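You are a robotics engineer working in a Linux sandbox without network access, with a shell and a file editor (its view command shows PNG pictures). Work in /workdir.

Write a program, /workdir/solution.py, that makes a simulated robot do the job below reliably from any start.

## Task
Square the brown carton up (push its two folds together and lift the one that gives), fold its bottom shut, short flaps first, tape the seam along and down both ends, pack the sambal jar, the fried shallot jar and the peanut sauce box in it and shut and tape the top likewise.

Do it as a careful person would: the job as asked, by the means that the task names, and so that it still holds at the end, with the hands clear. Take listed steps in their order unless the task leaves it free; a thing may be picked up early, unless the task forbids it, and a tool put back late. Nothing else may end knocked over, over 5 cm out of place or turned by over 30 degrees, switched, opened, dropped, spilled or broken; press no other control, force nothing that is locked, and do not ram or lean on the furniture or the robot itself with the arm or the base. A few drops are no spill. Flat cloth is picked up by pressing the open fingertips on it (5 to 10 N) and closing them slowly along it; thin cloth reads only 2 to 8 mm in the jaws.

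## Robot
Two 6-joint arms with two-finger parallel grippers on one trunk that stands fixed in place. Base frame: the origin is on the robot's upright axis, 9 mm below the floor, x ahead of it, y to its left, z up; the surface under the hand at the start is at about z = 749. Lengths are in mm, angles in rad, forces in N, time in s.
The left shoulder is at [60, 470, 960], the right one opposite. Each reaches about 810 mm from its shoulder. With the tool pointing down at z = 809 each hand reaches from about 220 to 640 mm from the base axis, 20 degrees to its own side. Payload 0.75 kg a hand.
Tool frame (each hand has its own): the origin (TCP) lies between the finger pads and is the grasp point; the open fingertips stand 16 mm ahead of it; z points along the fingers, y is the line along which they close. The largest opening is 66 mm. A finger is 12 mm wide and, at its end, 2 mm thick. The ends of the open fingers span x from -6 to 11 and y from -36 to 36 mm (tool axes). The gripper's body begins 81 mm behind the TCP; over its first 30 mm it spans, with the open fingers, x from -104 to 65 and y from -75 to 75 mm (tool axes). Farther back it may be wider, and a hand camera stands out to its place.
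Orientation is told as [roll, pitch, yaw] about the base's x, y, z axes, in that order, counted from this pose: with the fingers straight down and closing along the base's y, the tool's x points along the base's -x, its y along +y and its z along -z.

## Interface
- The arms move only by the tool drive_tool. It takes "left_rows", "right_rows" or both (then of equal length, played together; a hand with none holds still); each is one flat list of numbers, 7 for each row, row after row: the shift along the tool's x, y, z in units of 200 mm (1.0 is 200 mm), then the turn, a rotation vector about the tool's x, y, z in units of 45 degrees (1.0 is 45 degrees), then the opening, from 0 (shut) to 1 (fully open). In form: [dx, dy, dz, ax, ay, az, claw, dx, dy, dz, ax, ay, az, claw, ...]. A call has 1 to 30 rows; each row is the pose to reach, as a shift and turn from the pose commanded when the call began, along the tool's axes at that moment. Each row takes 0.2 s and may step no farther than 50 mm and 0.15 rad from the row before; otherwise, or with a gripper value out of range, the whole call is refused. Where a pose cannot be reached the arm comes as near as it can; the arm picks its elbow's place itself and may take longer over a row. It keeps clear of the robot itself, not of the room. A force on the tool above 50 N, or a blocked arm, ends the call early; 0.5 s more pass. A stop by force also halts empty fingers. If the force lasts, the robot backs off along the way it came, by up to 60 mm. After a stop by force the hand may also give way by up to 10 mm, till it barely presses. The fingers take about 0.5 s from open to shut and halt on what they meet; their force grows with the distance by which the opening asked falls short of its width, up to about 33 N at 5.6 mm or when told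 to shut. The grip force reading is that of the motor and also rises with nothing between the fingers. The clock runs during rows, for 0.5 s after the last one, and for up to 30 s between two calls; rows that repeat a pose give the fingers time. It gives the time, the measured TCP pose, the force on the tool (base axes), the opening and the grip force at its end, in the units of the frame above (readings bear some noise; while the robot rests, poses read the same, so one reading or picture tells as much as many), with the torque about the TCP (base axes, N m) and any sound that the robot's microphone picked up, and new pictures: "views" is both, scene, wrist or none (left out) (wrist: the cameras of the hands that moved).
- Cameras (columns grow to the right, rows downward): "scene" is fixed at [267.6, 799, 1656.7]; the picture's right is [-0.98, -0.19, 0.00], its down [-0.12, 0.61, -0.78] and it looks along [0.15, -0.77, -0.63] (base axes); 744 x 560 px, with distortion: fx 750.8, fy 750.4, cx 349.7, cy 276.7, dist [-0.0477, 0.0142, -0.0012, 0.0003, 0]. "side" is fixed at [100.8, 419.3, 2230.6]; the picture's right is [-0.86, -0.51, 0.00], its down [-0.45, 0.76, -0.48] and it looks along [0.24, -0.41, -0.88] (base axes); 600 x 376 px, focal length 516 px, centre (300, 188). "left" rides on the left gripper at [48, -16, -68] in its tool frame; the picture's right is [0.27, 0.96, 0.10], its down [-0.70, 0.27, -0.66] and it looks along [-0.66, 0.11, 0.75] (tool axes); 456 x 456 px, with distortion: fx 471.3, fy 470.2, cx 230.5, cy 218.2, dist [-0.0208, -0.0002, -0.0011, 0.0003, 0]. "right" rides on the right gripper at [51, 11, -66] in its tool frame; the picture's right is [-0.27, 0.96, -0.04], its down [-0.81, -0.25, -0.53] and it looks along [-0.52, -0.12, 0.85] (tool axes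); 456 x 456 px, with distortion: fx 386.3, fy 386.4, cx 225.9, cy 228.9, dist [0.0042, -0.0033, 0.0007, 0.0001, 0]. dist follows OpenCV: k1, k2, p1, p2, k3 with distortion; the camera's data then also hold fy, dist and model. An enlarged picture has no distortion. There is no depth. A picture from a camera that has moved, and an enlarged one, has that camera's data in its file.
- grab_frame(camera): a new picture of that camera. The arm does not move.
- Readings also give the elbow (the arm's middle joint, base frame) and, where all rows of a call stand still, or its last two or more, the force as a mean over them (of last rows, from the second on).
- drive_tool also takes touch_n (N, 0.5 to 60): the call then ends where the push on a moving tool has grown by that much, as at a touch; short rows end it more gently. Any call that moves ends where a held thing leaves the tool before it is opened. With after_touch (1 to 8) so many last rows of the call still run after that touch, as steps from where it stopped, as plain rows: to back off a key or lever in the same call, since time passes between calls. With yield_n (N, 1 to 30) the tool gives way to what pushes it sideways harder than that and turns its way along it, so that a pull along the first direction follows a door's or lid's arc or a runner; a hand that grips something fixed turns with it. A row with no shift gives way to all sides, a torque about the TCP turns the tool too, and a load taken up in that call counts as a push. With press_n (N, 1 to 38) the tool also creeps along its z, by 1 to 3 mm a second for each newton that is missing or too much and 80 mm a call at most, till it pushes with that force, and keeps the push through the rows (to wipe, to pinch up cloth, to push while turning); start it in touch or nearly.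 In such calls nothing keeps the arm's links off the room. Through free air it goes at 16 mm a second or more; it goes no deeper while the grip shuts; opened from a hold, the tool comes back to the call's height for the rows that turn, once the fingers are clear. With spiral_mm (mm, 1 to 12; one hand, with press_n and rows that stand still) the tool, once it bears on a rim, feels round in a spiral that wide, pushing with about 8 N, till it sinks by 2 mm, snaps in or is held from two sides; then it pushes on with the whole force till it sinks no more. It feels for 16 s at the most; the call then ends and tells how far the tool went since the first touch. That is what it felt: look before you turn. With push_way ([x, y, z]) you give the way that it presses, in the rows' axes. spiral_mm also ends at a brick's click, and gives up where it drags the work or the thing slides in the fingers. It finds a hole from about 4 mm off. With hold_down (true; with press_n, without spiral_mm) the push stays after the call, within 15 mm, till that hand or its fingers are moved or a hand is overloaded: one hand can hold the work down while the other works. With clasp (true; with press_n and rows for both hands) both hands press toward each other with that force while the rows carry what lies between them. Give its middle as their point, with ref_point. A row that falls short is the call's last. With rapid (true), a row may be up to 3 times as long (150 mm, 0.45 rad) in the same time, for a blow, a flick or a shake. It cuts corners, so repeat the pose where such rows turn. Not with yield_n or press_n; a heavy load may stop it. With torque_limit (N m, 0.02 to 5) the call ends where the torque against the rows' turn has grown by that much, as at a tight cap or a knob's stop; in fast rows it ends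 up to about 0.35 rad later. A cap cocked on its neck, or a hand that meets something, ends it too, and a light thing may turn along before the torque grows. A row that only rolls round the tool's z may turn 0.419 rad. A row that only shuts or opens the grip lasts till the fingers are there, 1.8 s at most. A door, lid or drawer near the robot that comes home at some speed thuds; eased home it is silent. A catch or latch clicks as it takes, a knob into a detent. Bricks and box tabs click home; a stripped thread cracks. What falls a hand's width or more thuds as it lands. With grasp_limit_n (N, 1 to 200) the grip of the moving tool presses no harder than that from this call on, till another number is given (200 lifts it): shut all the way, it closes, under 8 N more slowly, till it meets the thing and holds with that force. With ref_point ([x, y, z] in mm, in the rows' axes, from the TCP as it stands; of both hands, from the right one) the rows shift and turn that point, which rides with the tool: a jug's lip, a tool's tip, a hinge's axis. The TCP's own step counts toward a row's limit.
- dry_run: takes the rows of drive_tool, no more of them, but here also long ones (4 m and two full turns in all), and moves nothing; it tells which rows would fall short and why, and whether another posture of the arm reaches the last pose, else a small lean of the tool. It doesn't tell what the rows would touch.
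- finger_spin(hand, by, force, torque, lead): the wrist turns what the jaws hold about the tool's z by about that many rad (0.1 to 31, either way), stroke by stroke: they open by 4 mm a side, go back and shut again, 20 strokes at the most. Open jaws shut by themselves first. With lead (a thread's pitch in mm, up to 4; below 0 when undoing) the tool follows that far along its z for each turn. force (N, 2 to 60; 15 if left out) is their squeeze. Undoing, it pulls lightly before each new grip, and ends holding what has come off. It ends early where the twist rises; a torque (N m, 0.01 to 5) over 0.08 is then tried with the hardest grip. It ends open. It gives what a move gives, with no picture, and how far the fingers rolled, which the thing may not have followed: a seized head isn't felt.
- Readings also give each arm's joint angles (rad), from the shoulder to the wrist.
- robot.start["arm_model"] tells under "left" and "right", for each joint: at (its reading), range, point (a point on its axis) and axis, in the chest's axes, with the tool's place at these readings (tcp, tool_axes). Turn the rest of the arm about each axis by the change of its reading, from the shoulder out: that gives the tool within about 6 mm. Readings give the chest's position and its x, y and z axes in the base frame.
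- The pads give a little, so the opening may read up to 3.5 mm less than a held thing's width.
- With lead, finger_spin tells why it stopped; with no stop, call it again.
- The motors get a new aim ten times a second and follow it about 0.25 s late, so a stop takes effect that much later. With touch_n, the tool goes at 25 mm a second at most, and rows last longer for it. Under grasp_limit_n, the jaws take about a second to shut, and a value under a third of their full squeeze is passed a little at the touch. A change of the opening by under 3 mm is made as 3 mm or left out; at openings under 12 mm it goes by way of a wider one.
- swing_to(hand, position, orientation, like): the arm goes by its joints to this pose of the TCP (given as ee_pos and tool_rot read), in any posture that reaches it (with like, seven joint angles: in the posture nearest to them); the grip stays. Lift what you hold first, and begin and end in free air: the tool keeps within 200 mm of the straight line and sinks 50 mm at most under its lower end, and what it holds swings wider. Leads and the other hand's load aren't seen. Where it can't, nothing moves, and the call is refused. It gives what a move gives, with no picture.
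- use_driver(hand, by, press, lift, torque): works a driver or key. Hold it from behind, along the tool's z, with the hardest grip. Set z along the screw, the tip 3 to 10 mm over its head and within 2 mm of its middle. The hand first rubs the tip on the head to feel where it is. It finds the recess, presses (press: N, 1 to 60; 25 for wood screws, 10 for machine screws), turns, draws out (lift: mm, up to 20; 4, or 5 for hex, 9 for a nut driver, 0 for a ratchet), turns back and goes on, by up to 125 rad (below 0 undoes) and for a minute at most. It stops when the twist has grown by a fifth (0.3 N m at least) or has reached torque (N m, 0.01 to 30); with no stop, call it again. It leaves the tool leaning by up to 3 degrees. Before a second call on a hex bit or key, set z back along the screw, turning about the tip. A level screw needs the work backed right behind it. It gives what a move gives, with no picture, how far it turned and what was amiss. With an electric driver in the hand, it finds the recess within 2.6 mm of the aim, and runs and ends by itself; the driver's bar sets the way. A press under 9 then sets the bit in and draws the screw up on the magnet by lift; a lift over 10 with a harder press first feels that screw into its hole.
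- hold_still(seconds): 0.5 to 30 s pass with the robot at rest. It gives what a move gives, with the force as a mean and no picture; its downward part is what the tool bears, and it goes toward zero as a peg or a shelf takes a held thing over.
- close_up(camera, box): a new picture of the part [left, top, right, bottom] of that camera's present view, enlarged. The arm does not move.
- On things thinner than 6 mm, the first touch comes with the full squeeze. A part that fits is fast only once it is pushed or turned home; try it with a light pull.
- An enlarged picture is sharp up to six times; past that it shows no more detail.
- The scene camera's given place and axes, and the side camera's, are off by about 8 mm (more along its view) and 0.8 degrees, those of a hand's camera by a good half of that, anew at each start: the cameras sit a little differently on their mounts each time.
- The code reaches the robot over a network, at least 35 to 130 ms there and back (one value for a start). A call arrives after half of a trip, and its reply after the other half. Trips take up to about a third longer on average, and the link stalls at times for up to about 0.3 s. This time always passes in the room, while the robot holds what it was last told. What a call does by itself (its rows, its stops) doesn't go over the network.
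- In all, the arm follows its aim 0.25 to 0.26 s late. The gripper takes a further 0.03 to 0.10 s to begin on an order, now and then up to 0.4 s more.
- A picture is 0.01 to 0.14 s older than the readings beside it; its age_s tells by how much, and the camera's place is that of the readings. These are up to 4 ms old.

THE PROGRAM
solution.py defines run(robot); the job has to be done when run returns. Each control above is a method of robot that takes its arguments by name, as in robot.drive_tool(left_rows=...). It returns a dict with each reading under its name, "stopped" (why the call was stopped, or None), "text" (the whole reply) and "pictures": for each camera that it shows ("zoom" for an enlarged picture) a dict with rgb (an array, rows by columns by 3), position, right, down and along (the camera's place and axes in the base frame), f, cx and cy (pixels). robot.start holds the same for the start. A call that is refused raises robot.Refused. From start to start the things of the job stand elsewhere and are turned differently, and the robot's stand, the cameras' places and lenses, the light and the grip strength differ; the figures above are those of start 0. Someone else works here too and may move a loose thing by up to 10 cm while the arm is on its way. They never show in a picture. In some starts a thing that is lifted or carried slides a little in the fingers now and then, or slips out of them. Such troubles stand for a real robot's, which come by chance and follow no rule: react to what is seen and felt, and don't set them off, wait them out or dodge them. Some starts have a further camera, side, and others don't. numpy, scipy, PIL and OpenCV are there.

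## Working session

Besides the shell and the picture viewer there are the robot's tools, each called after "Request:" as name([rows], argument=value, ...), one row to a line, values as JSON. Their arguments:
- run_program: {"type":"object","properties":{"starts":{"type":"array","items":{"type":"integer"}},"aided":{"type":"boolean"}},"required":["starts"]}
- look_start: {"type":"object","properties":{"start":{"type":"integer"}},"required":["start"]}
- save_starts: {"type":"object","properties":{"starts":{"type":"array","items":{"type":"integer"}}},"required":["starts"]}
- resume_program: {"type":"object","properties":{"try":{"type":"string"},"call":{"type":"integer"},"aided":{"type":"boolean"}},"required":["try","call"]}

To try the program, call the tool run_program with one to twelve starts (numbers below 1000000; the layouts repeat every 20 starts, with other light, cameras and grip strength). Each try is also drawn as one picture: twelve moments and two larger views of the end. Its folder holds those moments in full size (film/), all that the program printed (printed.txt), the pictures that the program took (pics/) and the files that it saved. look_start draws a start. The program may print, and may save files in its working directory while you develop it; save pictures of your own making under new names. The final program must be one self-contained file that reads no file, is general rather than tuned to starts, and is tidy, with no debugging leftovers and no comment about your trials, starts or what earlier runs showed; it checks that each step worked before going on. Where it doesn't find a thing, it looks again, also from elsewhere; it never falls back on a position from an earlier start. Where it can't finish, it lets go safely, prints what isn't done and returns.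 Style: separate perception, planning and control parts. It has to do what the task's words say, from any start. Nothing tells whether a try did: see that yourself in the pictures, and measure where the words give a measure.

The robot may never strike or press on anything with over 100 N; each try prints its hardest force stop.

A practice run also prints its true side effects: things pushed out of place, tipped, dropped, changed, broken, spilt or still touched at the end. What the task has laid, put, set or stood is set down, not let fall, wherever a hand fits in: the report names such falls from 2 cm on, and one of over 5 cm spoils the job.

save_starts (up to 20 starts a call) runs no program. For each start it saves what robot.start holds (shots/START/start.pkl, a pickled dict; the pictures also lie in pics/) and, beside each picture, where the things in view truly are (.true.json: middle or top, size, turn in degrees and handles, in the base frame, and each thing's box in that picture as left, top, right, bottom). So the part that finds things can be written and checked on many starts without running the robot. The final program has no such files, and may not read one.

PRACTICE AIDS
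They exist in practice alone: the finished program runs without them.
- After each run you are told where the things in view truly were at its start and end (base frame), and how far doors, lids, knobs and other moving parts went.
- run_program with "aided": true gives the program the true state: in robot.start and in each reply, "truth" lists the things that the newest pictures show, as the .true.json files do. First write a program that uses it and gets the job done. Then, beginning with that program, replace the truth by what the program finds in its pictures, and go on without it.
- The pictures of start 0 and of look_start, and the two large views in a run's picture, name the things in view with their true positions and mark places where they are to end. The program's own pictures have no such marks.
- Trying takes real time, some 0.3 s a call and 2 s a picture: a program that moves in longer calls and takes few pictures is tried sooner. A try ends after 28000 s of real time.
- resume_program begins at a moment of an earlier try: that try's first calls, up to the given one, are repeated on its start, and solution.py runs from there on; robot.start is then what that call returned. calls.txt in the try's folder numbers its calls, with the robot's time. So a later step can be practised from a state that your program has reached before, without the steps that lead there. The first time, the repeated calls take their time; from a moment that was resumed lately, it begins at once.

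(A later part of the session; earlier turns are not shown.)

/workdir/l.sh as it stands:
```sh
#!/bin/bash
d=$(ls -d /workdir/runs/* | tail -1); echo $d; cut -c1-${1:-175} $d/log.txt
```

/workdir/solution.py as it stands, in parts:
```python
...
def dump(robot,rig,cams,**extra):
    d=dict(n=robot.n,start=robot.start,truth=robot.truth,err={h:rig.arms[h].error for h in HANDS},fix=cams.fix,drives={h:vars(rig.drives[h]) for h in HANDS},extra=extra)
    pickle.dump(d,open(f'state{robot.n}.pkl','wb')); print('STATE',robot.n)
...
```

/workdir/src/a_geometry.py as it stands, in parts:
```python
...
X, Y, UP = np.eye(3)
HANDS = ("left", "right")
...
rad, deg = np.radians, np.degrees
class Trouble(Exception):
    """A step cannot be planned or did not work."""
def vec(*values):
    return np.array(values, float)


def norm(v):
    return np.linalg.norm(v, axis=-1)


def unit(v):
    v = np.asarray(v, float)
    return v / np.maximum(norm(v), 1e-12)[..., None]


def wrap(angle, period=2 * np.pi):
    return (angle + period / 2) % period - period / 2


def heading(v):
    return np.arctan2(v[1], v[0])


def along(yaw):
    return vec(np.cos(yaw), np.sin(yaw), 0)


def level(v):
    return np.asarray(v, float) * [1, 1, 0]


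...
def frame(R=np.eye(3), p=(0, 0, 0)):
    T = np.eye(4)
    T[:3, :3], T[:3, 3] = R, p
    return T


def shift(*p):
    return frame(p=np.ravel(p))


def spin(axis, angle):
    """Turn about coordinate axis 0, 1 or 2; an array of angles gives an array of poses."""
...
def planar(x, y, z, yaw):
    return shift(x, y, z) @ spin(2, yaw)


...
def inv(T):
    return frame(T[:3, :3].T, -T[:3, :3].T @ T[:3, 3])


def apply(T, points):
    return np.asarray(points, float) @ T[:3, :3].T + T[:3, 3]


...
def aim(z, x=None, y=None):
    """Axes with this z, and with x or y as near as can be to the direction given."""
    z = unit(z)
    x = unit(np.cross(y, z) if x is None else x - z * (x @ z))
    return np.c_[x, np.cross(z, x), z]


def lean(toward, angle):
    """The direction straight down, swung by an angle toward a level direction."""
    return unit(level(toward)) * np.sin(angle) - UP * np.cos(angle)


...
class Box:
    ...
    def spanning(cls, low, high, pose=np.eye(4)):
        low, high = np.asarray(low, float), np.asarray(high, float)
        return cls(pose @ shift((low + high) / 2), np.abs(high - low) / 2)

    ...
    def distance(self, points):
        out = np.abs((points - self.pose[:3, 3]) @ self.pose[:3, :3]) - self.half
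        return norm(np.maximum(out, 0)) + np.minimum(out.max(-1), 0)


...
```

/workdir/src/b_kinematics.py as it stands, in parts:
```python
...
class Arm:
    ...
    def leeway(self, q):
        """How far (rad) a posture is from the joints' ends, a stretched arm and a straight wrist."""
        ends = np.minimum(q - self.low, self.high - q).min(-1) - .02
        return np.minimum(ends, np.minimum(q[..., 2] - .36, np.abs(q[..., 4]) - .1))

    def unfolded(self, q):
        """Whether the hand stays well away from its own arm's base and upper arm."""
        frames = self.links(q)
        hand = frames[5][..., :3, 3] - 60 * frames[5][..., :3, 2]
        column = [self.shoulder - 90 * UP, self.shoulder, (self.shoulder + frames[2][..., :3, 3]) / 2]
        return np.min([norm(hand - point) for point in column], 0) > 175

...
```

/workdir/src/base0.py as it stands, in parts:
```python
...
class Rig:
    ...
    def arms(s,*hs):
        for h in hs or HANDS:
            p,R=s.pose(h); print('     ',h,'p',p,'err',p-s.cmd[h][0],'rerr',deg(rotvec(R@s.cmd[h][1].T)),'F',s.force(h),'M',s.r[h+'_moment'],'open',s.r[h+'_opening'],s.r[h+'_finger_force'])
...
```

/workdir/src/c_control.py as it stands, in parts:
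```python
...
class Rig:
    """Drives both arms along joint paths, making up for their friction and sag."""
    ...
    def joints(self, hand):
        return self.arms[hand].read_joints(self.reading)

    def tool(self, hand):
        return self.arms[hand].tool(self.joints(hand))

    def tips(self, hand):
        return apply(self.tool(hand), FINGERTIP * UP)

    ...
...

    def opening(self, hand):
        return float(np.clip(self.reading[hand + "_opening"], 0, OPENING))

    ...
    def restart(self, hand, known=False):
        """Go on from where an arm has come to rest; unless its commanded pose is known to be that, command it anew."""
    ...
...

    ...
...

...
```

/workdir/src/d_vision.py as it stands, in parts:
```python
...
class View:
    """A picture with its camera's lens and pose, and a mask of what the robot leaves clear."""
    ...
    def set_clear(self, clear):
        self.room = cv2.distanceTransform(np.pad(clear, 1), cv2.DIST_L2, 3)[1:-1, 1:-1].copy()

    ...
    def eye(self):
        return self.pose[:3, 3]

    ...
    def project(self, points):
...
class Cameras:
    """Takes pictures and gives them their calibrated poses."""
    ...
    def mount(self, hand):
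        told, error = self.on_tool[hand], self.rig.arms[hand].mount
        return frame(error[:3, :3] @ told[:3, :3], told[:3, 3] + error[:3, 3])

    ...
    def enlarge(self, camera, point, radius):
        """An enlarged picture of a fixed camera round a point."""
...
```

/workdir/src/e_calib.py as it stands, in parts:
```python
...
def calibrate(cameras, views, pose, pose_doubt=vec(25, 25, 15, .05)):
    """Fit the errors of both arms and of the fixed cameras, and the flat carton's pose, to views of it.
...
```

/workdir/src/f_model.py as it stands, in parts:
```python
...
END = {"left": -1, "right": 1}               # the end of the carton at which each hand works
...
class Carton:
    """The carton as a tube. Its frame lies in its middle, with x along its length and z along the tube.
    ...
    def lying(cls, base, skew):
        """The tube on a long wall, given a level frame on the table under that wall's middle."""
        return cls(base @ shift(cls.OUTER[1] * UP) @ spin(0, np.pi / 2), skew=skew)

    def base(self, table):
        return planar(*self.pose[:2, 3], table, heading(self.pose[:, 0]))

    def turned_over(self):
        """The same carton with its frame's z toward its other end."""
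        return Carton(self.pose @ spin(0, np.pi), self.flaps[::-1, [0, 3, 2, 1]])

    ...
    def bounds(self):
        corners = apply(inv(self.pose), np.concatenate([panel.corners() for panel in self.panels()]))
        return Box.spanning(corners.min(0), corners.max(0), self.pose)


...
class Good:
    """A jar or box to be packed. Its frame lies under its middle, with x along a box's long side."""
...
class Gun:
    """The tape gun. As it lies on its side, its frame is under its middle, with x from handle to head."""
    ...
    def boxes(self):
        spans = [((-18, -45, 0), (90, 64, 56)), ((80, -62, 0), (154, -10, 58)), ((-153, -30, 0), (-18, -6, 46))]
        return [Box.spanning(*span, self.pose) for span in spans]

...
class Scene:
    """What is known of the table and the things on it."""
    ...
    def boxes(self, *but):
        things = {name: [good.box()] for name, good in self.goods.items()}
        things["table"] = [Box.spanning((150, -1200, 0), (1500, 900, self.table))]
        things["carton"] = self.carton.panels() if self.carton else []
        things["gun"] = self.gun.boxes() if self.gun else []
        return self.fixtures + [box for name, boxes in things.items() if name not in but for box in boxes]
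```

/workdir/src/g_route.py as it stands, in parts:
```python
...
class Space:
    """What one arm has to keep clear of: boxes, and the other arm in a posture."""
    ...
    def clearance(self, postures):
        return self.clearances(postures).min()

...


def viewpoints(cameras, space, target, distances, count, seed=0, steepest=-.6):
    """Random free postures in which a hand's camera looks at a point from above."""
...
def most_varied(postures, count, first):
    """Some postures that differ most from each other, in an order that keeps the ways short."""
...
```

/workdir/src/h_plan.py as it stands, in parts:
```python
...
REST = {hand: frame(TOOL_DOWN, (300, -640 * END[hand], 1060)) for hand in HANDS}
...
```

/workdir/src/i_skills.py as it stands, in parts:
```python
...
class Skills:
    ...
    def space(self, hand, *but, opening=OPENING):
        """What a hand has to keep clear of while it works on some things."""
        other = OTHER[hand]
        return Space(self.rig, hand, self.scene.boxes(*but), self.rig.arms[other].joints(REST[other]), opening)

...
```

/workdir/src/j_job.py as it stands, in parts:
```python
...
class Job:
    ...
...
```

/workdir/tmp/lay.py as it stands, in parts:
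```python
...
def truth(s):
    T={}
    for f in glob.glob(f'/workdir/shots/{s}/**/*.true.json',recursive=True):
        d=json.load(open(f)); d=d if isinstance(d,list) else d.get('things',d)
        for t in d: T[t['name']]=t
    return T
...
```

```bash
            return [straddle_pose(carton, hand, place, rad(roll), opening) for place, roll, opening in keys]

        def both(keys, inward, down):
            rig.move({h: straddle(h, keys) for h in HANDS}, 40, opening=keys[-1][2],
                     push={h: -END[h] * inward * length - down * UP for h in HANDS})

        def short(*arc):
            return [(on_short_flap(rad(angle), lever), 12, OPENING) for angle, lever in arc]

        def withdraw(hand):
            rig.move({hand: straddle(hand, [(held, 78, 60)])}, 40, opening=60, push={hand: -5 * UP})
            rig.move({hand: straddle(hand, [((84, 8), 78, 60)])}, 30, push={hand: 0 * UP})
            rig.move({hand: straddle(hand, [((135, 22), 78, 60), ((150, 90), 60, 60)])}, 80)

        def lay_flat(hand, side, first, offset, toward):
            angles = np.linspace(first, np.pi / 2, int((np.pi / 2 - first) / .3) + 2)
            clear = 22 + 30 * max(0, -np.sin(first))
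            ways = []
            for R in (aim(toward, x=-UP), aim(toward, x=UP)):
                near = flap_poses(carton, side, [first], (clear, offset, 56), R)[0]
                ways.append([near @ shift(-45 * UP), near, *flap_poses(carton, side, angles, (6, offset, 50), R)])
            reach = best_reach(self.space(hand, "carton", *self.scene.packed, opening=0), ways)
            self.begin(hand, reach, 0)
            rig.settle(hand)
            rig.move({hand: reach.poses[1:3]}, 60)
            for pose, angle in zip(reach.poses[3:], angles[1:]):
                rig.move({hand: pose}, 60, push={hand: -3 * carton.flap(side, angle)[:3, 0]})
            rig.press({hand: -11 * UP})

        held, first = (74, -4), [((135, 40), 12, OPENING)]
        for hand in HANDS:
            self.begin_at_carton(hand, straddle(hand, first + [(held, 12, OPENING), (held, 78, 42)]), OPENING)
        rig.settle(*HANDS)
        self.eyes.check_carton()
        both(short((0, 45)), 0, 0)
        both(short((20, 45)), 3.5, 1)
        both(short((35, 43), (50, 40)), 3, 3.5)
        both(short((65, 36), (80, 30), (100, 26)), -1, 9)
        both([(held, 43, OPENING)], 0, 10)
        both([(held, 66, 56)], 0, 11)
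        both([(held, 78, 42)], 0, 11)
        near_flap = carton.flaps[UPPER, NEAR]
        carton.flaps[UPPER] = rad(90), rad(52), rad(90), near_flap
        rig.press({"right": -14 * UP})
        withdraw("left")
        lay_flat("left", NEAR, near_flap, 0, lean(along(rad(45)), rad(42)))
        carton.flaps[UPPER, NEAR] = rad(90)
        withdraw("right")
        carton.flaps[UPPER, FAR] = rad(30)
        lay_flat("right", FAR, rad(30), -45, lean(along(rad(190)), rad(42)))
        rig.wait(12)
        rig.move({h: flap_poses(carton, side, rad([75, 60, 45]), (8, offset, 50), inv(carton.pose)[:3, :3] @ rig.goal(h)[:3, :3])
                  for h, side, offset in (("left", NEAR, 0), ("right", FAR, -45))}, 40, push={h: 0 * UP for h in HANDS})
        rig.move({h: shift(50 * UP + 40 * END[h] * length) @ rig.goal(h) for h in HANDS})
        carton.flaps[UPPER] = rad([88, 52, 88, 52])

    def open_near_flap(self):
        """Bend the near long flap outward to let a hand in, holding the carton by the far one."""
        rig, carton = self.rig, self.scene.carton
        pinch = flap_poses(carton, FAR, [carton.flaps[UPPER, FAR]], (0, 15, 26), aim(lean(X, rad(20)), y=Y))[0]
        first, R = carton.flaps[UPPER, NEAR], aim(lean(-X, rad(35)), y=-Y)
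        angles = np.linspace(first, rad(-100), 7)
        outside = shift(-OPENING / 2 * carton.pose[:3, 1])
        inside, *arc = (outside @ pose for pose in flap_poses(carton, NEAR, [first], (-20, 5, 55), R)
                        + flap_poses(carton, NEAR, angles, (-3, 5, 55), R))
        self.begin_at_carton("left", [shift(75 * UP) @ pinch, pinch], 50)
        self.begin_at_carton("right", [shift(45 * UP) @ inside, *arc], OPENING)
        rig.settle(*HANDS)
        self.eyes.check_carton()
        rig.move({"left": pinch, "right": inside}, 70)
        rig.grip("left")
        rig.move({"left": pinch, "right": arc[0]}, 50, push={"left": -6 * UP})
        for pose, angle in zip(arc[1:], angles[1:]):
            force = 3.5 * carton.flap(NEAR, angle)[:3, 0]
            rig.move({"left": pinch, "right": pose}, 50, push={"left": -6 * UP - level(force), "right": force})
        rig.wait(10)
        rig.move({"left": [pinch] * 4, "right": arc[-2:-6:-1]}, 50, push={"left": -3 * UP, "right": 0 * UP})
        rig.release("left", 50)
        rig.move({h: shift(80 * UP) @ rig.goal(h) for h in HANDS})
        carton.flaps[UPPER, NEAR] = rad(-58)

    # ---- The tape gun

    def grip_gun(self, reach):
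        """Shut the right hand on the gun's handle, by a reach that was planned for the gun as last seen."""
        self.begin("right", reach, 44)
        self.rig.settle("right")
        grasp = self.eyes.check_gun().pose @ Gun.GRASP
        self.rig.move({"right": [shift(50 * UP) @ grasp, grasp]}, 50)
        width = self.rig.grip("right")
        if not 15 < width < 28:
            raise Trouble("the fingers missed the gun's handle")
        return width

    def leave_gun(self, pose):
        self.rig.release("right", 44)
        self.scene.gun = Gun(pose)
        self.rig.move_by("right", 80 * UP)

    def slide_gun(self, goal):
        """Slide the gun over the table to a pose."""
        way = [blend(self.scene.gun.pose, goal, t) @ Gun.GRASP for t in np.linspace(0, 1, 5)]
        self.grip_gun(best_reach(self.space("right", "gun", opening=44), [[shift(70 * UP) @ way[0], *way]]))
        self.rig.move({"right": way[1:]}, 80)
        self.leave_gun(goal)

    def tape_seam(self):
        """Tape up the far end, along the seam and down the near end, cut the tape and lay the gun down again."""
        rig, scene, carton = self.rig, self.scene, self.scene.carton
        gun = scene.gun
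        lift = plan_gun_lift(self.space("right", "gun", opening=44), gun, scene.table)
        width = self.grip_gun(lift)
        rig.take("right", scene.gun.spheres(), Gun.MASS, apply(scene.gun.pose, Gun.BALANCE), apply(scene.gun.pose, Gun.ROLLER))
        scene.gun = None
        rig.move({"right": lift.poses[2:]}, 90)
        rig.check_hold("right", width)
        hanging, grasp = rig.drives["right"].goal, self.eyes.gun_in_hand()

        def poses(keys):
            return [taping_pose(carton, place, height, rad(pitch)) @ grasp for place, height, pitch in keys]

        def roll(keys, inward=0., down=0., speed=30):
            rig.move({"right": poses(keys)}, speed, push={"right": -inward * np.sign(keys[-1][0]) * carton.pose[:3, 0] - down * UP})

        wall, top = Carton.OUTER[0] + Gun.ROLLER_RADIUS, 51.6 + Gun.ROLLER_RADIUS
        self.begin_at_carton("left", [astride_pose(carton, 55), astride_pose(carton, 0)], OPENING)
        rig.settle("left")
        self.eyes.check_carton()
        rig.move({"left": astride_pose(carton, 0)}, 40, push={"left": -14 * UP})
        carton.flaps[UPPER] = np.pi / 2
        way = poses([(wall + 28, 4, -4), (wall, top, -4), (-95, top, -15), (-wall, 56, -60), (-wall, 10, -60)])
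        self.begin("right", best_reach(self.space("right", "carton", *scene.packed, opening=width), [way]), speed=150)
        rig.settle("right")
        roll([(wall, 4, -4)])
        roll([(wall, 4, -4)], 4)
        roll([(wall, 26, -4)], 4, -1)
        roll([(wall, 52, -4)], 4, -1)
        roll([(111.6, 60.5, -4)], 3.5, 2.3)
        roll([(107.4, 63, -4), (101, top, -4)], 1, 5)
        roll([(80, top, -5)], 0, 8)
        roll([(7, top, -10)], 0, 8)
        rig.move({"left": shift(70 * UP - 40 * carton.pose[:3, 0]) @ rig.goal("left")}, 50, push={"left": 0 * UP})
        self.begin_at_carton("left", [steadying_pose(carton, 33), steadying_pose(carton, 0)], 0)
        rig.settle("left")
        rig.move({"left": steadying_pose(carton, 0)}, 40)
        rig.press({"left": -12 * UP})
        roll([(-45, top, -12)], 0, 8)
        roll([(-97, top, -15)], 0, 8)
        roll([(-97, top, -15)], 0, 3)
        roll([(-98, top, -35), (-100, 66, -55)], 0, 3, 60)
        for key, inward, down in (((-108, 66, -55), 0, 2), ((-116, 66, -55), 0, 1), ((-122, 62, -58), 0, 0), ((-116, 56, -60), 1, 0)):
            roll([key], inward, down, 20)
        for height, force in zip(np.linspace(54, 10, 6), (3.5, 5, 5.5, 5.5, 5.5, 5.5)):
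            roll([(-wall, height, -60)], force, 0, 20)
        for pitch in (-48, -40, -32):
            roll([(-wall, 10, pitch)], 5, 0, 30)
        roll([(-128, 10, -35)])
        roll([(-145, 130, -25)], speed=100)
        rig.relax("left")
        rig.move({"left": steadying_pose(carton, 70)})
        travel(rig, "right", hanging, scene.boxes(), 150)
        rig.move({"right": [pose @ inv(Gun.GRASP) @ grasp for pose in lift.poses[:0:-1]]}, 80)
        self.leave_gun(gun.pose)
E
cat > src/j_job.py <<'E'

# ======================================================================================
# The job
# ======================================================================================

class Job:
    def __init__(self, rig, eyes):
        self.rig, self.eyes, self.scene = rig, eyes, eyes.scene
        self.skills = Skills(rig, eyes)

    def set_goods_aside(self):
        scene, skills = self.scene, self.skills
        places = plan_parking(scene, self.rig.arms["left"])
        shoulder = self.rig.arms["left"].shoulder
        for there in sorted(places, key=lambda g: (not g.round, norm(scene.goods[g.name].pose[:3, 3] - shoulder))):
            name = there.name
            if there is scene.goods[name]:
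                continue
            reaches = plan_carry(skills.space("left", name), scene.goods[name], there)
            if min(reach.rating for reach in reaches) < .15:
                between = plan_handover(scene, scene.goods[name])
                self.eyes.rest("left")
                skills.carry("right", name, *plan_carry(skills.space("right", name), scene.goods[name], between), between)
                self.eyes.rest("right")
                reaches = plan_carry(skills.space("left", name), scene.goods[name], there)
            skills.carry("left", name, *reaches, there)
        self.eyes.rest("left")

    def set_gun_aside(self):
        self.scene.gun_home = self.scene.gun.pose
        goal = plan_gun_aside(self.scene)
        if gap(goal, self.scene.gun.pose)[0] > 1:
            self.skills.slide_gun(goal)

    def fetch_carton(self):
        for _ in range(3):
            distance, angle = gap(self.scene.carton.base(0), station(SQUARING, 0))
            if distance < 25 and angle < rad(10):
                return
            self.skills.drag_carton()
            self.eyes.find_carton()

    def square_up(self):
        self.skills.square_carton()
        self.eyes.find_carton()

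    def turn_bottom_up(self):
        self.skills.clasp_carton(station(FOLDING, self.scene.table + Carton.RIM), [-np.pi / 2], 40, [(UP, 10 * Y)])
        self.eyes.find_carton()

    def fold(self):
        self.skills.fold_flaps()
        self.eyes.find_carton()

    def to_taping(self):
        empty = not self.scene.packed
        self.skills.clasp_carton(station(TAPING, self.scene.carton.pose[2, 3]), [0], 15 * empty, [(Y, (5 if empty else 20) * UP)], 8 if empty else 11)
        self.eyes.find_carton()

    def tape(self):
        self.skills.tape_seam()
        self.eyes.find_carton()

    def turn_upright(self):
        goal = station(FOLDING, self.scene.table + Carton.OUTER[2]) @ spin(0, np.pi)
        self.skills.clasp_carton(goal, [np.pi, -np.pi], 40, [(Y, -15 * UP)])
        self.scene.carton = self.scene.carton.turned_over()
        self.eyes.find_carton()

    def open_up(self):
        self.skills.open_near_flap()
        self.eyes.find_carton()

    def pack(self):
        scene = self.scene
        self.eyes.rest("right")
        for good, slot in zip(sorted(scene.goods.values(), key=lambda g: g.round), (0, 1, -1)):
            self.skills.carry("left", good.name, *plan_packing(self.skills.space("left", good.name, opening=56), scene.carton, good, slot))
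            scene.packed.append(good.name)
            self.eyes.find_carton()

    def put_gun_back(self):
        if gap(self.scene.gun_home, self.scene.gun.pose)[0] > 25:
            self.skills.clasp_carton(station(FOLDING, self.scene.carton.pose[2, 3]), [0], 0, [(Y, 20 * UP)], 11)
            self.skills.slide_gun(self.scene.gun_home)
        for hand in HANDS:
            self.eyes.rest(hand)

    def steps(self):
        return [self.set_goods_aside, self.set_gun_aside, self.fetch_carton, self.square_up, self.turn_bottom_up,
                self.fold, self.to_taping, self.tape, self.turn_upright, self.open_up, self.pack, self.fold,
                self.to_taping, self.tape, self.put_gun_back]
E
python3 - <<'E'
import re
s=open('/workdir/src/c_control.py').read()
i=s.index('    def grip(self, hand, opening, force=200')
s=s[:i]+'''    def relax(self, *hands):
        self.press({hand: np.zeros(3) for hand in hands})

    def _fingers(self, hand, opening, force, rows):
        self._send({hand: [(self.drives[hand].sent, opening / OPENING)] * rows}, grasp_limit_n=force)

    def open(self, hand, opening):
        if abs(opening - self.drives[hand].claw * OPENING) > 1:
            self._fingers(hand, opening, 200, 4)

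    def grip(self, hand, force=200):
        """Shut the fingers with at most a force; gives the width of what they hold."""
        self._fingers(hand, 0, force, 8)
        return self.opening(hand)

    def take(self, hand, spheres, mass, balance, point=None):
        """From now on a hand bears a thing: its spheres, mass, centre of mass and the point at which it pushes."""
        drive, back = self.drives[hand], inv(self.goal(hand))
        drive.held = np.c_[apply(back, spheres[:, :3]), spheres[:, 3]]
        drive.load = mass, apply(back, balance)
        drive.point = apply(back, balance if point is None else point)

    def check_hold(self, hand, width):
        if self.opening(hand) < width - 8:
            raise Trouble(f"the {hand} hand has lost what it held")

    def release(self, hand, opening):
        drive = self.drives[hand]
        drive.held, drive.load, drive.point = None, Drive.load, Drive.point
        self.relax(hand)
        self.open(hand, opening)
'''
s=s.replace('''    def opening(self, hand):''','''    def lag(self, hand):
        """How far the tool is from where it is wished."""
        return self.tips(hand) - apply(self.goal(hand), FINGERTIP * UP)

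    def opening(self, hand):''')
open('/workdir/src/c_control.py','w').write(s)
s=open('/workdir/src/g_route.py').read()
s=s.replace('''def viewpoints(''','''def travel(rig, hand, posture, boxes, speed=220.):
    """Take an arm through free air to a posture."""
    if np.abs(posture - rig.drives[hand].goal).max() > 1e-3:
        rig.play({hand: Space(rig, hand, boxes).route(rig.drives[hand].goal, posture)}, speed)


def viewpoints(''')
open('/workdir/src/g_route.py','w').write(s)
s=open('/workdir/src/e_calib.py').read()
s=s.replace("    TOP, HALF = 12., vec(170.5, 119.3)\n","    TOP, HALF = 12., vec(170.5, 119.3)\n    OFFSET, SKEW = 70., rad(88)      # from the middle of the wall underneath; the short walls' lean\n")
open('/workdir/src/e_calib.py','w').write(s)
s=open('/workdir/src/f_model.py').read()
s=s.replace("    bare: object = None ","    packed: list = field(default_factory=list)\n    bare: object = None ")
open('/workdir/src/f_model.py','w').write(s)
E
python3 - <<'E'
import sys; sys.path.insert(0,'/workdir/tmp'); from lay import truth
for s in (3,12):
    for n,t in truth(s).items():
        if 'brown' not in n: print(t)
E
```

```text
{'name': 'sambal jar', 'centre': [327.0, 201.0, 783.0], 'size': [54.0, 54.0, 74.0], 'yaw': -98.0, 'tilt': 0, 'foot_top_z': [746.0, 820.0], 'box': [-26, -30, 26, -15]}
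{'name': 'fried shallot jar', 'centre': [276.0, 249.0, 783.0], 'size': [54.0, 54.0, 74.0], 'yaw': -99.0, 'tilt': 0, 'foot_top_z': [746.0, 820.0]}
{'name': 'peanut sauce box', 'centre': [472.0, 241.0, 766.0], 'size': [79.0, 46.0, 40.0], 'yaw': 111.0, 'tilt': 0, 'foot_top_z': [746.0, 786.0], 'box': [-7, 94, 114, 181]}
{'name': 'red tape gun', 'centre': [492.0, -331.0, 775.0], 'size': [307.0, 125.0, 58.0], 'yaw': 65.0, 'tilt': 0, 'foot_top_z': [746.0, 804.0], 'handles': [[468.0, -423.0, 775.0]]}
{'name': 'checked tea towel', 'centre': [552.0, 524.0, 769.0], 'corners': [[419.0, 485.0, 747.0], [500.0, 422.0, 749.0], [661.0, 569.0, 768.0], [614.0, 621.0, 747.0]], 'top_z': 821.0, 'own_corners': [[517.0, 593.0, 747.0], [633.0, 598.0, 747.0], [559.0, 464.0, 747.0], [419.0, 485.0, 747.0]], 'lies_open': 0.21, 'box': [254, 118, 425, 323]}
{'name': 'carton leaflet', 'centre': [752.0, -10.0, 879.0], 'size': [420.0, 193.0, 265.0], 'yaw': -82.0, 'tilt': 0, 'foot_top_z': [746.0, 1011.0], 'box': [22, 346, 35, 363]}
{'name': 'sambal jar', 'centre': [313.0, -93.0, 774.0], 'size': [53.0, 53.0, 73.0], 'yaw': -83.0, 'tilt': 0, 'foot_top_z': [738.0, 811.0], 'box': [67, -12, 171, 20]}
{'name': 'fried shallot jar', 'centre': [337.0, 57.0, 774.0], 'size': [53.0, 53.0, 73.0], 'yaw': -127.0, 'tilt': 0, 'foot_top_z': [738.0, 811.0], 'box': [282, 56, 379, 155]}
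{'name': 'peanut sauce box', 'centre': [454.0, -33.0, 759.0], 'size': [87.0, 51.0, 41.0], 'yaw': -122.0, 'tilt': 0, 'foot_top_z': [738.0, 779.0], 'box': [110, 126, 211, 256]}
{'name': 'checked tea towel', 'centre': [641.0, 174.0, 761.0], 'corners': [[502.0, 176.0, 739.0], [561.0, 92.0, 742.0], [758.0, 185.0, 761.0], [729.0, 248.0, 739.0]], 'top_z': 813.0, 'own_corners': [[628.0, 250.0, 739.0], [740.0, 221.0, 739.0], [630.0, 114.0, 739.0], [502.0, 176.0, 739.0]], 'lies_open': 0.21, 'box': [208, 297, 359, 469]}
```

```bash
cd /workdir && mkdir -p old && mv exp/e*.py exp/lib*.py exp/logq.py old/ && cp src/dev.py old/ && mv src/base0.py src/vis0.py old/ && cat > src/dev.py <<'E'

# ---------------- development helpers ----------------
import pickle, time, sys, os, builtins, traceback, io
np.set_printoptions(precision=1, suppress=True, linewidth=200)
def print(*a,f='log.txt'):
    for name in {f,'trace.txt'}:
        with open(name,'a') as o: builtins.print(*a,file=o)
def ints(v): return '('+','.join(str(int(round(x))) for x in v)+')'
class Tap:
    """wraps the robot: counts calls, keeps the truth"""
    def __init__(s,robot,n=0):
        s._r=robot; s.n=n; s.truth={}; s.start=robot.start; s.Refused=robot.Refused; s.rig=None; s._note(robot.start)
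    def _note(s,r):
        for t in r.get('truth',[]): s.truth[t['name']]=dict(t,n=s.n)
        odd=[l for l in r['text'].split('\n') if not l.startswith(('left_','right_','chest','time','stops so far','taken')) and 'joints allow' not in l and 'times; it has' not in l and not l.startswith('heard: rip') and l]
        if odd: print('  !!',s.n,odd)
    def __getattr__(s,name):
        f=getattr(s._r,name)
        def call(**kw):
            s.n+=1; r=f(**kw); s._note(r)
            if s.rig and name in('drive_tool','hold_still'):
                s.rig.reading=r; st=[x for x in traceback.extract_stack() if x.name in SKILLS][-1:]
                o=f'[{s.n}] '+''.join(f'{x.name[:6]}:{x.lineno} ' for x in st)+cstate(s)
                for h in HANDS:
                    if h+'_rows' in kw: o+=f" |{h[0]} e{ints(s.rig.lag(h))} p{ints(s.rig.drives[h].push)} o{s.rig.opening(h):.0f}"
                if s.rig.drives['right'].held is not None and len(s.rig.drives['right'].held)>5: o+=gstate(s)
                print(o,r.get('heard') or '',f='trace.txt')
            return r
        return call
SKILLS=[n for n in vars(Skills) if n not in('begin','begin_at_carton','space')]
def fresh(tap): return {k[13:]:t for k,t in tap.truth.items() if k.startswith('brown carton') and t['n']==tap.n}
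def true_carton(tap):
    """Carton with z toward its top; None if too little is in view"""
    T=fresh(tap); A={k[13:]:t for k,t in tap.truth.items() if k.startswith('brown carton')}
    ws=sorted([(t['n'],rad(90-(180-t['now'] if k=='back wall' else t['now']))) for k,t in A.items() if k.endswith('wall')]); sk=ws[-1][1] if ws else rad(88)
    sn,cs=np.sin(sk),np.cos(sk)
    loc={'front':(0,71.8),'back':(140*sn,70-140*cs-1.8),'left':(-100+70*sn-1.8*cs,70-70*cs-1.8*sn),'right':(100+70*sn+1.8*cs,70-70*cs+1.8*sn)}; P,Q=[],[]
    for k,t in T.items():
        w=k.split()
        if k=='': P.append((0,71.8,0)); Q.append(t['centre'])
        elif w[-1]=='wall': P.append((*loc[w[0]],0)); Q.append(t['centre'])
        elif w[-1]=='flap': P.append((*loc[w[0]],(48 if w[0] in('front','back') else 44.2)*(1 if w[1]=='top' else -1))); Q.append(t['pivot'])
    P,Q=np.array(P,float),np.array(Q,float)
    if len(P)<3 or np.linalg.svd(P-P.mean(0))[1][1]<15: return None
    R=Rotation.align_vectors(Q-Q.mean(0),P-P.mean(0))[0].as_matrix()
    fl=rad([[A.get(f'{s} {e} flap',{'now':0})['now'] for s in('right','front','left','back')] for e in('top','bottom')])
    K=Carton(frame(R,Q.mean(0)-R@P.mean(0)),fl)
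    if R[2,2]<.7: K=K.turned_over(); K.skew=sk
    return K
def cstate(tap):
    K=true_carton(tap)
    if K is None: return 'C?'
    return f'C{ints(K.pose[:3,3])} y{deg(heading(K.pose[:,0])):.0f} t{deg(np.arccos(np.clip(K.pose[2,2],-1,1))):.0f} s{deg(K.skew):.0f} f{ints(deg(K.flaps[0]))}'
def true_gun_in_hand(tap):
    g=tap.truth.get('red tape gun')
    if not g or g['n']!=tap.n: return None
    G=tap.rig.tool('right')@inv(Gun.GRASP); c=apply(inv(G),g['centre']); d=c-apply(inv(G),g['handles'][0])
    a=heading(d)-heading((93,18.5)); b=-np.arctan2(d[2],93)
    return shift(c)@spin(2,a)@spin(1,b)@shift(0,0,-29),deg([a,b])
def gstate(tap):
    K=true_carton(tap); D=true_gun_in_hand(tap); G=tap.rig.tool('right')@inv(Gun.GRASP); V=inv(K.pose) if K else np.eye(4)
    return f' rigid{ints(apply(V@G,Gun.ROLLER))}'+(f' true{ints(apply(V@G@D[0],Gun.ROLLER))} tw{ints(D[1])}' if D else '')
def save_view(v,name,points=(),scale=1):
    im=v.rgb[...,::-1].copy()
    if len(points): im[v.room==0]=im[v.room==0]*.7+np.array([60,0,0])
    if scale!=1: im=cv2.resize(im,None,fx=scale,fy=scale,interpolation=cv2.INTER_CUBIC)
    for P,col in zip(points,((255,0,0),(0,255,0),(0,0,255))):
        for a in (v.project(P)+.5)*scale-.5:
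            if np.abs(a).max()<5000: cv2.circle(im,tuple(np.round(a).astype(int)),1,col,-1)
    cv2.imwrite(name+'.png',im)
class Pk(pickle.Pickler):
    def persistent_id(s,o):
        if isinstance(o,type) and globals().get(o.__name__) is o and o.__module__==Rig.__module__: return o.__name__
        if isinstance(o,Tap): return '*robot'
class Un(pickle.Unpickler):
    def persistent_load(s,p): return s.robot if p=='*robot' else globals()[p]
def keep(name,obj):
    with open(name+'.pkl','wb') as f: Pk(f).dump(obj)
def fetch(path,robot=None):
    u=Un(open(path,'rb')); u.robot=robot; return u.load()
GOODS=('fried shallot jar','sambal jar','peanut sauce box')
def things(tap):
    return ' '.join(f"{n.split()[-2][:4]}{ints(t['centre'])}t{t['tilt']}" for n,t in tap.truth.items() if n in GOODS+('red tape gun',))
E
cat > exp/stub.py <<'E'
UNKNOWN=[Box.spanning((150,-1200,0),(1500,900,850)),Box.spanning((620,-800,0),(1500,400,1040)),Box.spanning((700,-1200,0),(1500,900,2040))]
EDGES=[(385,290),(430,350),(400,230),(560,210),(430,320),(420,260),(375,330),(400,340),(335,350),(340,380),(410,280),(520,265),(340,280),(540,390),(455,280),(430,230),(485,200),(400,220),(390,270),(560,340)]
class Bare:
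    def __init__(s,e): s.e=e
    def __call__(s,p): return np.minimum(s.e[0]-p[...,1],p[...,0]-s.e[1]+(280-p[...,1])*.1)
class TrueEyes:
    def __init__(s,rig,tap):
        s.rig,s.tap=rig,tap; s.cams=cams=Cameras(rig,tap.start); s.scene=Scene(740,UNKNOWN)
        for h in HANDS: rig.restart(h)
        for h in HANDS: s.rest(h)
        s.peek(); T=tap.truth; table=T['sambal jar']['foot_top_z'][0]
        tb=true_carton(tap).base(table)@shift(70,0,0)
        views=[cams.enlarge(c,tb[:3,3],260) for c in cams.wide]
        for h in HANDS:
            vp=viewpoints(cams,Space(rig,h,UNKNOWN),tb[:3,3],(330,560),60,steepest=-.55)
            for q in most_varied(vp,7,rig.drives[h].goal):
                try: travel(rig,h,q,UNKNOWN); views.append(cams.take(h,6))
                except Trouble as e: print('skip',e)
            s.rest(h)
        pose,good=calibrate(cams,views,tb); print('calibrated',len(good),len(views),'blank err',pose[:3,3]-tb[:3,3])
        s.off=shift(pose[:3,3]-tb[:3,3]); s.scene.table=pose[2,3]
        sys.path.insert(0,'/workdir/tmp'); from lay import truth
        k=min(range(20),key=lambda k:norm(vec(*truth(k)['sambal jar']['centre'][:2])-T['sambal jar']['centre'][:2])); s.scene.bare=Bare(EDGES[k]); s.scene.fixtures=[]
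        if 'carton leaflet' in T: t=T['carton leaflet']; s.scene.fixtures.append(Box(planar(*t['centre'],rad(t['yaw'])),vec(*t['size'])/2))
        if 'checked tea towel' in T: t=T['checked tea towel']; (x,y),(a,b),an=cv2.minAreaRect(np.float32(t['corners']+t['own_corners'])[:,:2].copy()); s.scene.fixtures.append(Box(planar(x,y,table,rad(an)),vec(a/2,b/2,75)))
        s.find_carton(); s.check_gun()
        for n in GOODS: s.check_good(n)
    def peek(s):
        for c in s.cams.wide: s.tap.grab_frame(camera=c)
    def rest(s,h): travel(s.rig,h,s.rig.arms[h].joints(REST[h]),s.scene.boxes())
    def check_good(s,n,hand=None):
        if hand: s.tap.grab_frame(camera=hand); s.tap.grab_frame(camera='side')
        t=s.tap.truth[n]; g=s.scene.goods[n]=Good(n,s.off@planar(*t['centre'][:2],t['foot_top_z'][0],rad(t['yaw'])*('box' in n)),vec(*t['size']),'jar' in n) if n not in s.scene.goods else \
            replace(s.scene.goods[n],pose=s.off@planar(*t['centre'][:2],t['foot_top_z'][0],(lambda y:y+wrap(rad(t['yaw'])-y,np.pi)*('box' in n))(heading(s.scene.goods[n].pose[:,0]))))
        return g
    def check_gun(s):
        t=s.tap.truth['red tape gun']
        if s.scene.gun: s.tap.grab_frame(camera='right'); t=s.tap.truth['red tape gun']; s.tap.grab_frame(camera='side')
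        s.scene.gun=Gun(s.off@planar(*t['centre'][:2],t['foot_top_z'][0],rad(t['yaw']))); return s.scene.gun
    def gun_in_hand(s): return Gun.GRASP
    def check_carton(s): pass
    def find_carton(s):
        s.tap.grab_frame(camera='side'); K=true_carton(s.tap)
        if K is None: s.tap.grab_frame(camera='scene'); K=true_carton(s.tap)
        K.pose=s.off@K.pose; b=K.base(s.scene.table)
        s.scene.carton=Carton.lying(b,K.skew) if K.pose[2,2]<.7 else Carton(b@shift(0,0,50 if K.pose[2,3]-b[2,3]<80 else Carton.RIM),K.flaps,K.skew)
def run(robot):
    if RESUME:
        tap=Tap(robot); job,i,tap.n,T=fetch('/workdir/runs/'+RESUME,tap); tap.truth={**T,**{k:dict(t,n=tap.n) for k,t in tap.truth.items()}}; job.rig.reading=robot.start
    else:
        tap=Tap(robot); rig=Rig(tap); job=Job(rig,TrueEyes(rig,tap)); i=0
    tap.rig=job.rig
    for i,step in list(enumerate(job.steps()))[i:STOP]:
        keep(f'state{tap.n}',(job,i,tap.n,tap.truth)); t0=time.time(); n0=tap.n
        try: step()
        except Exception as e:
            print(f'{n0}-{tap.n} {step.__name__} FAILED',repr(e),[(f.name,f.lineno) for f in traceback.extract_tb(e.__traceback__)[1:]],cstate(tap)); keep('fail',(job,i,tap.n,tap.truth)); job.eyes.peek(); return
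        print(f'{n0}-{tap.n} {step.__name__} {time.time()-t0:.0f}s',cstate(tap),things(tap) if i in(0,1,7,10,13,14) else '')
E
cat > b.sh <<'E'
#!/bin/bash
# b.sh harness.py [resume state path or -] [stop step]
cd /workdir; R=None; [ -n "$2" ] && [ "$2" != - ] && R="'$2'"; echo "RESUME=$R; STOP=${3:-None}" > tmp/cfg.py
cat src/a_geometry.py src/b_kinematics.py src/c_control.py src/f_model.py src/d_vision.py src/e_calib.py src/e2*.py src/g_route.py src/h_plan.py src/h2*.py src/i_skills.py src/j_job.py src/dev.py tmp/cfg.py $1 2>/dev/null > solution.py; python3 -m py_compile solution.py
E
cat > tmp/off.py <<'E'
import pickle,os,numpy as np
os.makedirs('/tmp/mock',exist_ok=True); _p=print
exec(compile(open('/workdir/solution.py').read(),'/workdir/solution.py','exec')); print=lambda *a,f=0,**k:_p(*a,**k)
def load(path): return fetch('/workdir/runs/'+path)[0]
E
cat > tmp/mock.py <<'E'
"""offline dry run with a perfect robot and a world that follows the plans: python3 tmp/mock.py RUN/stateN.pkl ..."""
exec(open('/workdir/tmp/off.py').read()); os.chdir('/tmp/mock')
Rig.joints=lambda s,h: s.drives[h].goal
Rig.opening=lambda s,h: s.drives[h].claw*66 or s.w
def _grip(s,h,force=200): s.drives[h].claw=0; s.w=21 if force==200 else 44; return s.w
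def _open(s,h,o): s.drives[h].claw=o/66; s.w=0 if s.drives['right'].held is None else s.w
Rig.grip=_grip; Rig.open=_open; Rig.w=0
class R:
    Refused=KeyError
    def __getattr__(s,n): return lambda **k: dict(stopped=None,text='',heard='')
class E:
    def __init__(s,job): s.rig,s.scene=job.rig,job.scene
    def rest(s,h): travel(s.rig,h,s.rig.arms[h].joints(REST[h]),s.scene.boxes())
    def check_good(s,n,h): return s.scene.goods[n]
    def check_gun(s): return s.scene.gun
    def gun_in_hand(s): return Gun.GRASP
    def __getattr__(s,n): return lambda *a,**k:None
for path in sys.argv[1:]:
    job,i,n,T=fetch('/workdir/runs/'+path,R()); job.eyes=job.skills.eyes=E(job); t0=time.time(); o=''
    for step in job.steps()[i:]:
        try: step()
        except Exception as e:
            o=f'FAIL {step.__name__} {e!r} {[(f.name,f.lineno) for f in traceback.extract_tb(e.__traceback__)[1:]]}'; keep('fail',(job,)) if 0 else 0; break
    print(path,o or 'mock ok',round(time.time()-t0))
E
./b.sh exp/stub.py - 1
```

```text
(no output)
```

Request:
run_program(starts=[11], aided=true)

```text
start 11: the program crashed; ended at 9 s after 6 calls; force stops 0; side effects: none; picture: runs/050_start11/film.png
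truly, at the start (base frame, mm): brown carton middle [401.0, -71.0, 749.0], turned -68.0 degrees; sambal jar middle [391.0, 219.0, 785.0], turned -80.0 degrees; brown carton inside top [362.0, -87.0, 821.0], turned -68.0 degrees; fried shallot jar middle [372.0, 146.0, 785.0], turned -81.0 degrees; peanut sauce box middle [507.0, 186.0, 768.0], turned 49.0 degrees; brown carton left bottom flap middle [316.0, -73.0, 756.0], turned to 0.0 degrees (shut 90.0, open 0.0); brown carton front bottom flap middle [324.0, -102.0, 749.0], turned to 0.0 degrees (shut 90.0, open 0.0); brown carton left top flap middle [464.0, -13.0, 756.0], turned to 0.0 degrees (shut 90.0, open 0.0); brown carton left wall middle [390.0, -43.0, 756.0], turned to 2.0 degrees (shut 90.0, open 0.0); brown carton back bottom flap middle [376.0, -232.0, 758.0], turned to 0.0 degrees (shut 90.0, open 0.0); brown carton front top flap middle [479.0, -40.0, 749.0], turned to 0.0 degrees (shut 90.0, open 0.0); brown carton back wall middle [453.0, -201.0, 758.0], turned to 178.0 degrees (shut 90.0, open 0.0); brown carton back top flap middle [531.0, -170.0, 758.0], turned to 0.0 degrees (shut 90.0, open 0.0)
truly, at the end (base frame, mm): brown carton middle [401.0, -71.0, 749.0], turned -68.0 degrees; sambal jar middle [391.0, 219.0, 785.0], turned -80.0 degrees; brown carton inside top [362.0, -87.0, 821.0], turned -68.0 degrees; fried shallot jar middle [372.0, 146.0, 785.0], turned -81.0 degrees; peanut sauce box middle [507.0, 186.0, 768.0], turned 49.0 degrees; red tape gun middle [522.0, -502.0, 777.0], turned -2.0 degrees
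truly, parts that move: brown carton left bottom flap turns from 90 (shut) to 0 (open) degrees: 0 at the start, 0 to 0 on the way, 0 at the end; brown carton front bottom flap turns from 90 (shut) to 0 (open) degrees: 0 at the start, 0 to 0 on the way, 0 at the end; brown carton left top flap turns from 90 (shut) to 0 (open) degrees: 0 at the start, 0 to 0 on the way, 0 at the end; brown carton left wall turns from 90 (shut) to 0 (open) degrees: 2 at the start, 2 to 2 on the way, 2 at the end; brown carton back bottom flap turns from 90 (shut) to 0 (open) degrees: 0 at the start, 0 to 0 on the way, 0 at the end; brown carton front top flap turns from 90 (shut) to 0 (open) degrees: 0 at the start, 0 to 0 on the way, 0 at the end; brown carton back wall turns from 90 (shut) to 0 (open) degrees: 178 at the start, 178 to 178 on the way, 178 at the end; brown carton back top flap turns from 90 (shut) to 0 (open) degrees: 0 at the start, 0 to 0 on the way, 0 at the end
Traceback (most recent call last):
  File "solution.py", line 1966, in run
    tap=Tap(robot); rig=Rig(tap); job=Job(rig,TrueEyes(rig,tap)); i=0
                                              ~~~~~~~~^^^^^^^^^
  File "solution.py", line 1927, in __init__
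    tb=true_carton(tap).base(table)@shift(70,0,0)
       ^^^^^^^^^^^^^^^^^^^^^
AttributeError: 'NoneType' object has no attribute 'base'
```

```bash
cd /workdir && ./l.sh 400; ls runs/050*
```

```text
/workdir/runs/050_start11
calls.txt
film
film.png
pics
printed.txt
solution.py
cut: /workdir/runs/050_start11/log.txt: No such file or directory
```

```bash
cd /workdir && python3 - <<'E'
s=open('src/g_route.py').read()
s=s.replace('''def viewpoints(''','''def viewpoint(cameras, space, target, ray, distance):
    """A free posture in which a hand's camera looks at a point, as nearly as can be along a ray and from a distance."""
    random, arm = np.random.default_rng(0), space.arm
    back, upright = inv(cameras.mount(arm.hand)), UP + unit(level(target - arm.shoulder))
    for spread in np.linspace(0, 1, 600):
        look = unit(ray + .4 * spread * random.normal(size=3))
        camera = frame(aim(look, y=upright + 8 * spread * random.normal(size=3)),
                       target - distance * (1 + .2 * spread * random.normal()) * look)
        q = arm.joints(camera @ spin(0, -.1) @ back)
        if q is not None and arm.leeway(q) > .12 and abs(q[3]) < 1.9 and arm.unfolded(q) and space.clearance(q) > 40:
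            return q
    raise Trouble(f"the {arm.hand} hand finds no place to look from")


def viewpoints(''')
open('src/g_route.py','w').write(s)
s=open('src/dev.py').read()
s=s.replace("    if len(P)<3 or np.linalg.svd(P-P.mean(0))[1][1]<15: return None\n","""    if len(P)<3 or np.linalg.svd(P-P.mean(0))[1][1]<15:
        c=T.get('')
        return Carton.lying(planar(*c['centre'][:2],c['centre'][2]-1.8,rad(c['yaw'])),sk) if c and c['centre'][2]-c['foot_top_z'][0]<5 else None
""")
s+='''def _vget(s): return {k:v for k,v in vars(s).items() if k not in('colour','room','cache')}|{'clear':np.packbits(s.room>0,1)}
def _vset(s,d):
    clear=np.unpackbits(d.pop('clear'),1)[:,:d['rgb'].shape[1]]; T=d['told']
    View.__init__(s,dict(rgb=d['rgb'],f=1,cx=1,cy=1,right=T[:3,0],down=T[:3,1],along=T[:3,2],position=T[:3,3]),d['camera']); vars(s).update(d); s.set_clear(clear)
View.__getstate__=_vget; View.__setstate__=_vset
'''
open('src/dev.py','w').write(s)
s=open('exp/stub.py').read()
s=s.replace("        sys.path.insert(0,","""        keep('calib',(views,cams,tb)); V=[cams.take(c) for c in cams.wide]
        for h,pts in(('left',((380,290),(480,60))),('right',((430,-620),(520,-300)))):
            for p in pts: V+=s.look(h,vec(*p,table),-UP,560)
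            s.rest(h)
        s.note('survey',V)
        sys.path.insert(0,""")
s=s.replace("    def peek(s):","""    def look(s,h,target,ray,d):
        try: travel(s.rig,h,viewpoint(s.cams,Space(s.rig,h,s.scene.boxes()),target,ray,d),s.scene.boxes())
        except Trouble as e: print('no view',e); return []
        return [s.cams.take(h)]
    def note(s,kind,V,*more):
        keep(f'see{s.tap.n:03}_{kind}',dict(views=V,scene=s.scene,off=s.off,truth=s.tap.truth,true=true_carton(s.tap),more=more,n=s.tap.n))
    def peek(s):""")
s=s.replace("if hand: s.tap.grab_frame(camera=hand); s.tap.grab_frame(camera='side')","if hand: s.note('good',[s.cams.take(hand)],n)")
s=s.replace("if s.scene.gun: s.tap.grab_frame(camera='right'); t=s.tap.truth['red tape gun']; s.tap.grab_frame(camera='side')","if s.scene.gun: s.note('gun',[s.cams.take('right')]); t=s.tap.truth['red tape gun']")
s=s.replace("    def check_carton(s): pass","    def check_carton(s): s.note('check',[s.cams.take(h) for h in HANDS if s.rig.drives[h].held is None and norm(s.rig.tips(h)-s.scene.carton.pose[:3,3])<330])")
s=s.replace("""        s.tap.grab_frame(camera='side'); K=true_carton(s.tap)
""","""        if s.scene.carton:
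            c=s.scene.carton.bounds().pose[:3,3]; V=[]
            for h in HANDS: s.rig.open(h,66) if 0 else 0; V+=s.look(h,c,lean(along(END[h]*rad(72)),rad(42)),430)
            if 'side' in s.cams.wide: V.append(s.cams.enlarge('side',c,230))
            s.note('carton',V)
        else: s.look('right',s.tb[:3,3],-UP,500)
        K=true_carton(s.tap)
""").replace("tb=true_carton(tap).base","s.tb=tb=true_carton(tap).base")
open('exp/stub.py','w').write(s)
E
./b.sh exp/stub.py
```

```text
(no output)
```

Request:
run_program(starts=[11], aided=true)

```text
start 11: the program ran to its end; ended at 759 s after 375 calls; force stops 0; side effects: none; picture: runs/051_start11/film.png
truly, at the start (base frame, mm): brown carton middle [401.0, -71.0, 749.0], turned -68.0 degrees; sambal jar middle [391.0, 219.0, 785.0], turned -80.0 degrees; brown carton inside top [362.0, -87.0, 821.0], turned -68.0 degrees; fried shallot jar middle [372.0, 146.0, 785.0], turned -81.0 degrees; peanut sauce box middle [507.0, 186.0, 768.0], turned 49.0 degrees; brown carton left bottom flap middle [316.0, -73.0, 756.0], turned to 0.0 degrees (shut 90.0, open 0.0); brown carton front bottom flap middle [324.0, -102.0, 749.0], turned to 0.0 degrees (shut 90.0, open 0.0); brown carton left top flap middle [464.0, -13.0, 756.0], turned to 0.0 degrees (shut 90.0, open 0.0); brown carton left wall middle [390.0, -43.0, 756.0], turned to 2.0 degrees (shut 90.0, open 0.0); brown carton back bottom flap middle [376.0, -232.0, 758.0], turned to 0.0 degrees (shut 90.0, open 0.0); brown carton front top flap middle [479.0, -40.0, 749.0], turned to 0.0 degrees (shut 90.0, open 0.0); brown carton back wall middle [453.0, -201.0, 758.0], turned to 178.0 degrees (shut 90.0, open 0.0);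 brown carton back top flap middle [531.0, -170.0, 758.0], turned to 0.0 degrees (shut 90.0, open 0.0)
truly, at the end (base frame, mm): brown carton middle [490.0, 18.0, 797.0], turned -88.0 degrees; sambal jar middle [439.0, 441.0, 785.0], turned -17.0 degrees; brown carton inside top [419.0, 15.0, 755.0], turned -88.0 degrees; fried shallot jar middle [341.0, 442.0, 785.0], turned -41.0 degrees; peanut sauce box middle [502.0, 331.0, 768.0], turned -91.0 degrees; brown carton left top flap middle [415.0, 117.0, 877.0], turned to -0.0 degrees (shut 90.0, open 0.0); brown carton back top flap middle [315.0, 12.0, 863.0], turned to -61.4 degrees (shut 90.0, open 0.0); brown carton left wall middle [415.0, 117.0, 797.0], turned to 90.0 degrees (shut 90.0, open 0.0); brown carton front top flap middle [490.0, 18.0, 881.0], turned to 0.1 degrees (shut 90.0, open 0.0); brown carton back wall middle [347.0, 13.0, 797.0], turned to 90.0 degrees (shut 90.0, open 0.0); brown carton left bottom flap middle [416.0, 81.0, 753.0], turned to 89.8 degrees (shut 90.0, open 0.0); brown carton right top flap middle [422.0, -87.0, 877.0], turned to 0.0 degrees (shut 90.0, open 0.0); red tape gun middle [524.0, -504.0, 777.0], turned -2.0 degrees; brown carton back bottom flap middle [382.0, 14.0, 749.0], turned to 90.1 degrees (shut 90.0, open 0.0); brown carton front bottom flap middle [455.0, 16.0, 749.0], turned to 90.1 degrees (shut 90.0, open 0.0); brown carton right wall middle [422.0, -87.0, 797.0], turned to 90.0 degrees (shut 90.0, open 0.0)
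truly, parts that move: brown carton left bottom flap turns from 90 (shut) to 0 (open) degrees: 0 at the start, 0 to 99.2 on the way, 89.8 at the end; brown carton front bottom flap turns from 90 (shut) to 0 (open) degrees: 0 at the start, 0 to 90.3 on the way, 90.1 at the end; brown carton left top flap turns from 90 (shut) to 0 (open) degrees: 0 at the start, 0 to 0 on the way, -0 at the end; brown carton left wall turns from 90 (shut) to 0 (open) degrees: 2 at the start, 2 to 135 on the way, 90 at the end; brown carton back bottom flap turns from 90 (shut) to 0 (open) degrees: 0 at the start, 0 to 90.3 on the way, 90.1 at the end; brown carton front top flap turns from 90 (shut) to 0 (open) degrees: 0 at the start, -0.9 to 6 on the way, 0.1 at the end; brown carton back wall turns from 90 (shut) to 0 (open) degrees: 178 at the start, 45 to 178 on the way, 90 at the end; brown carton back top flap turns from 90 (shut) to 0 (open) degrees: 0 at the start, -103.9 to 0.9 on the way, -61.4 at the end
```

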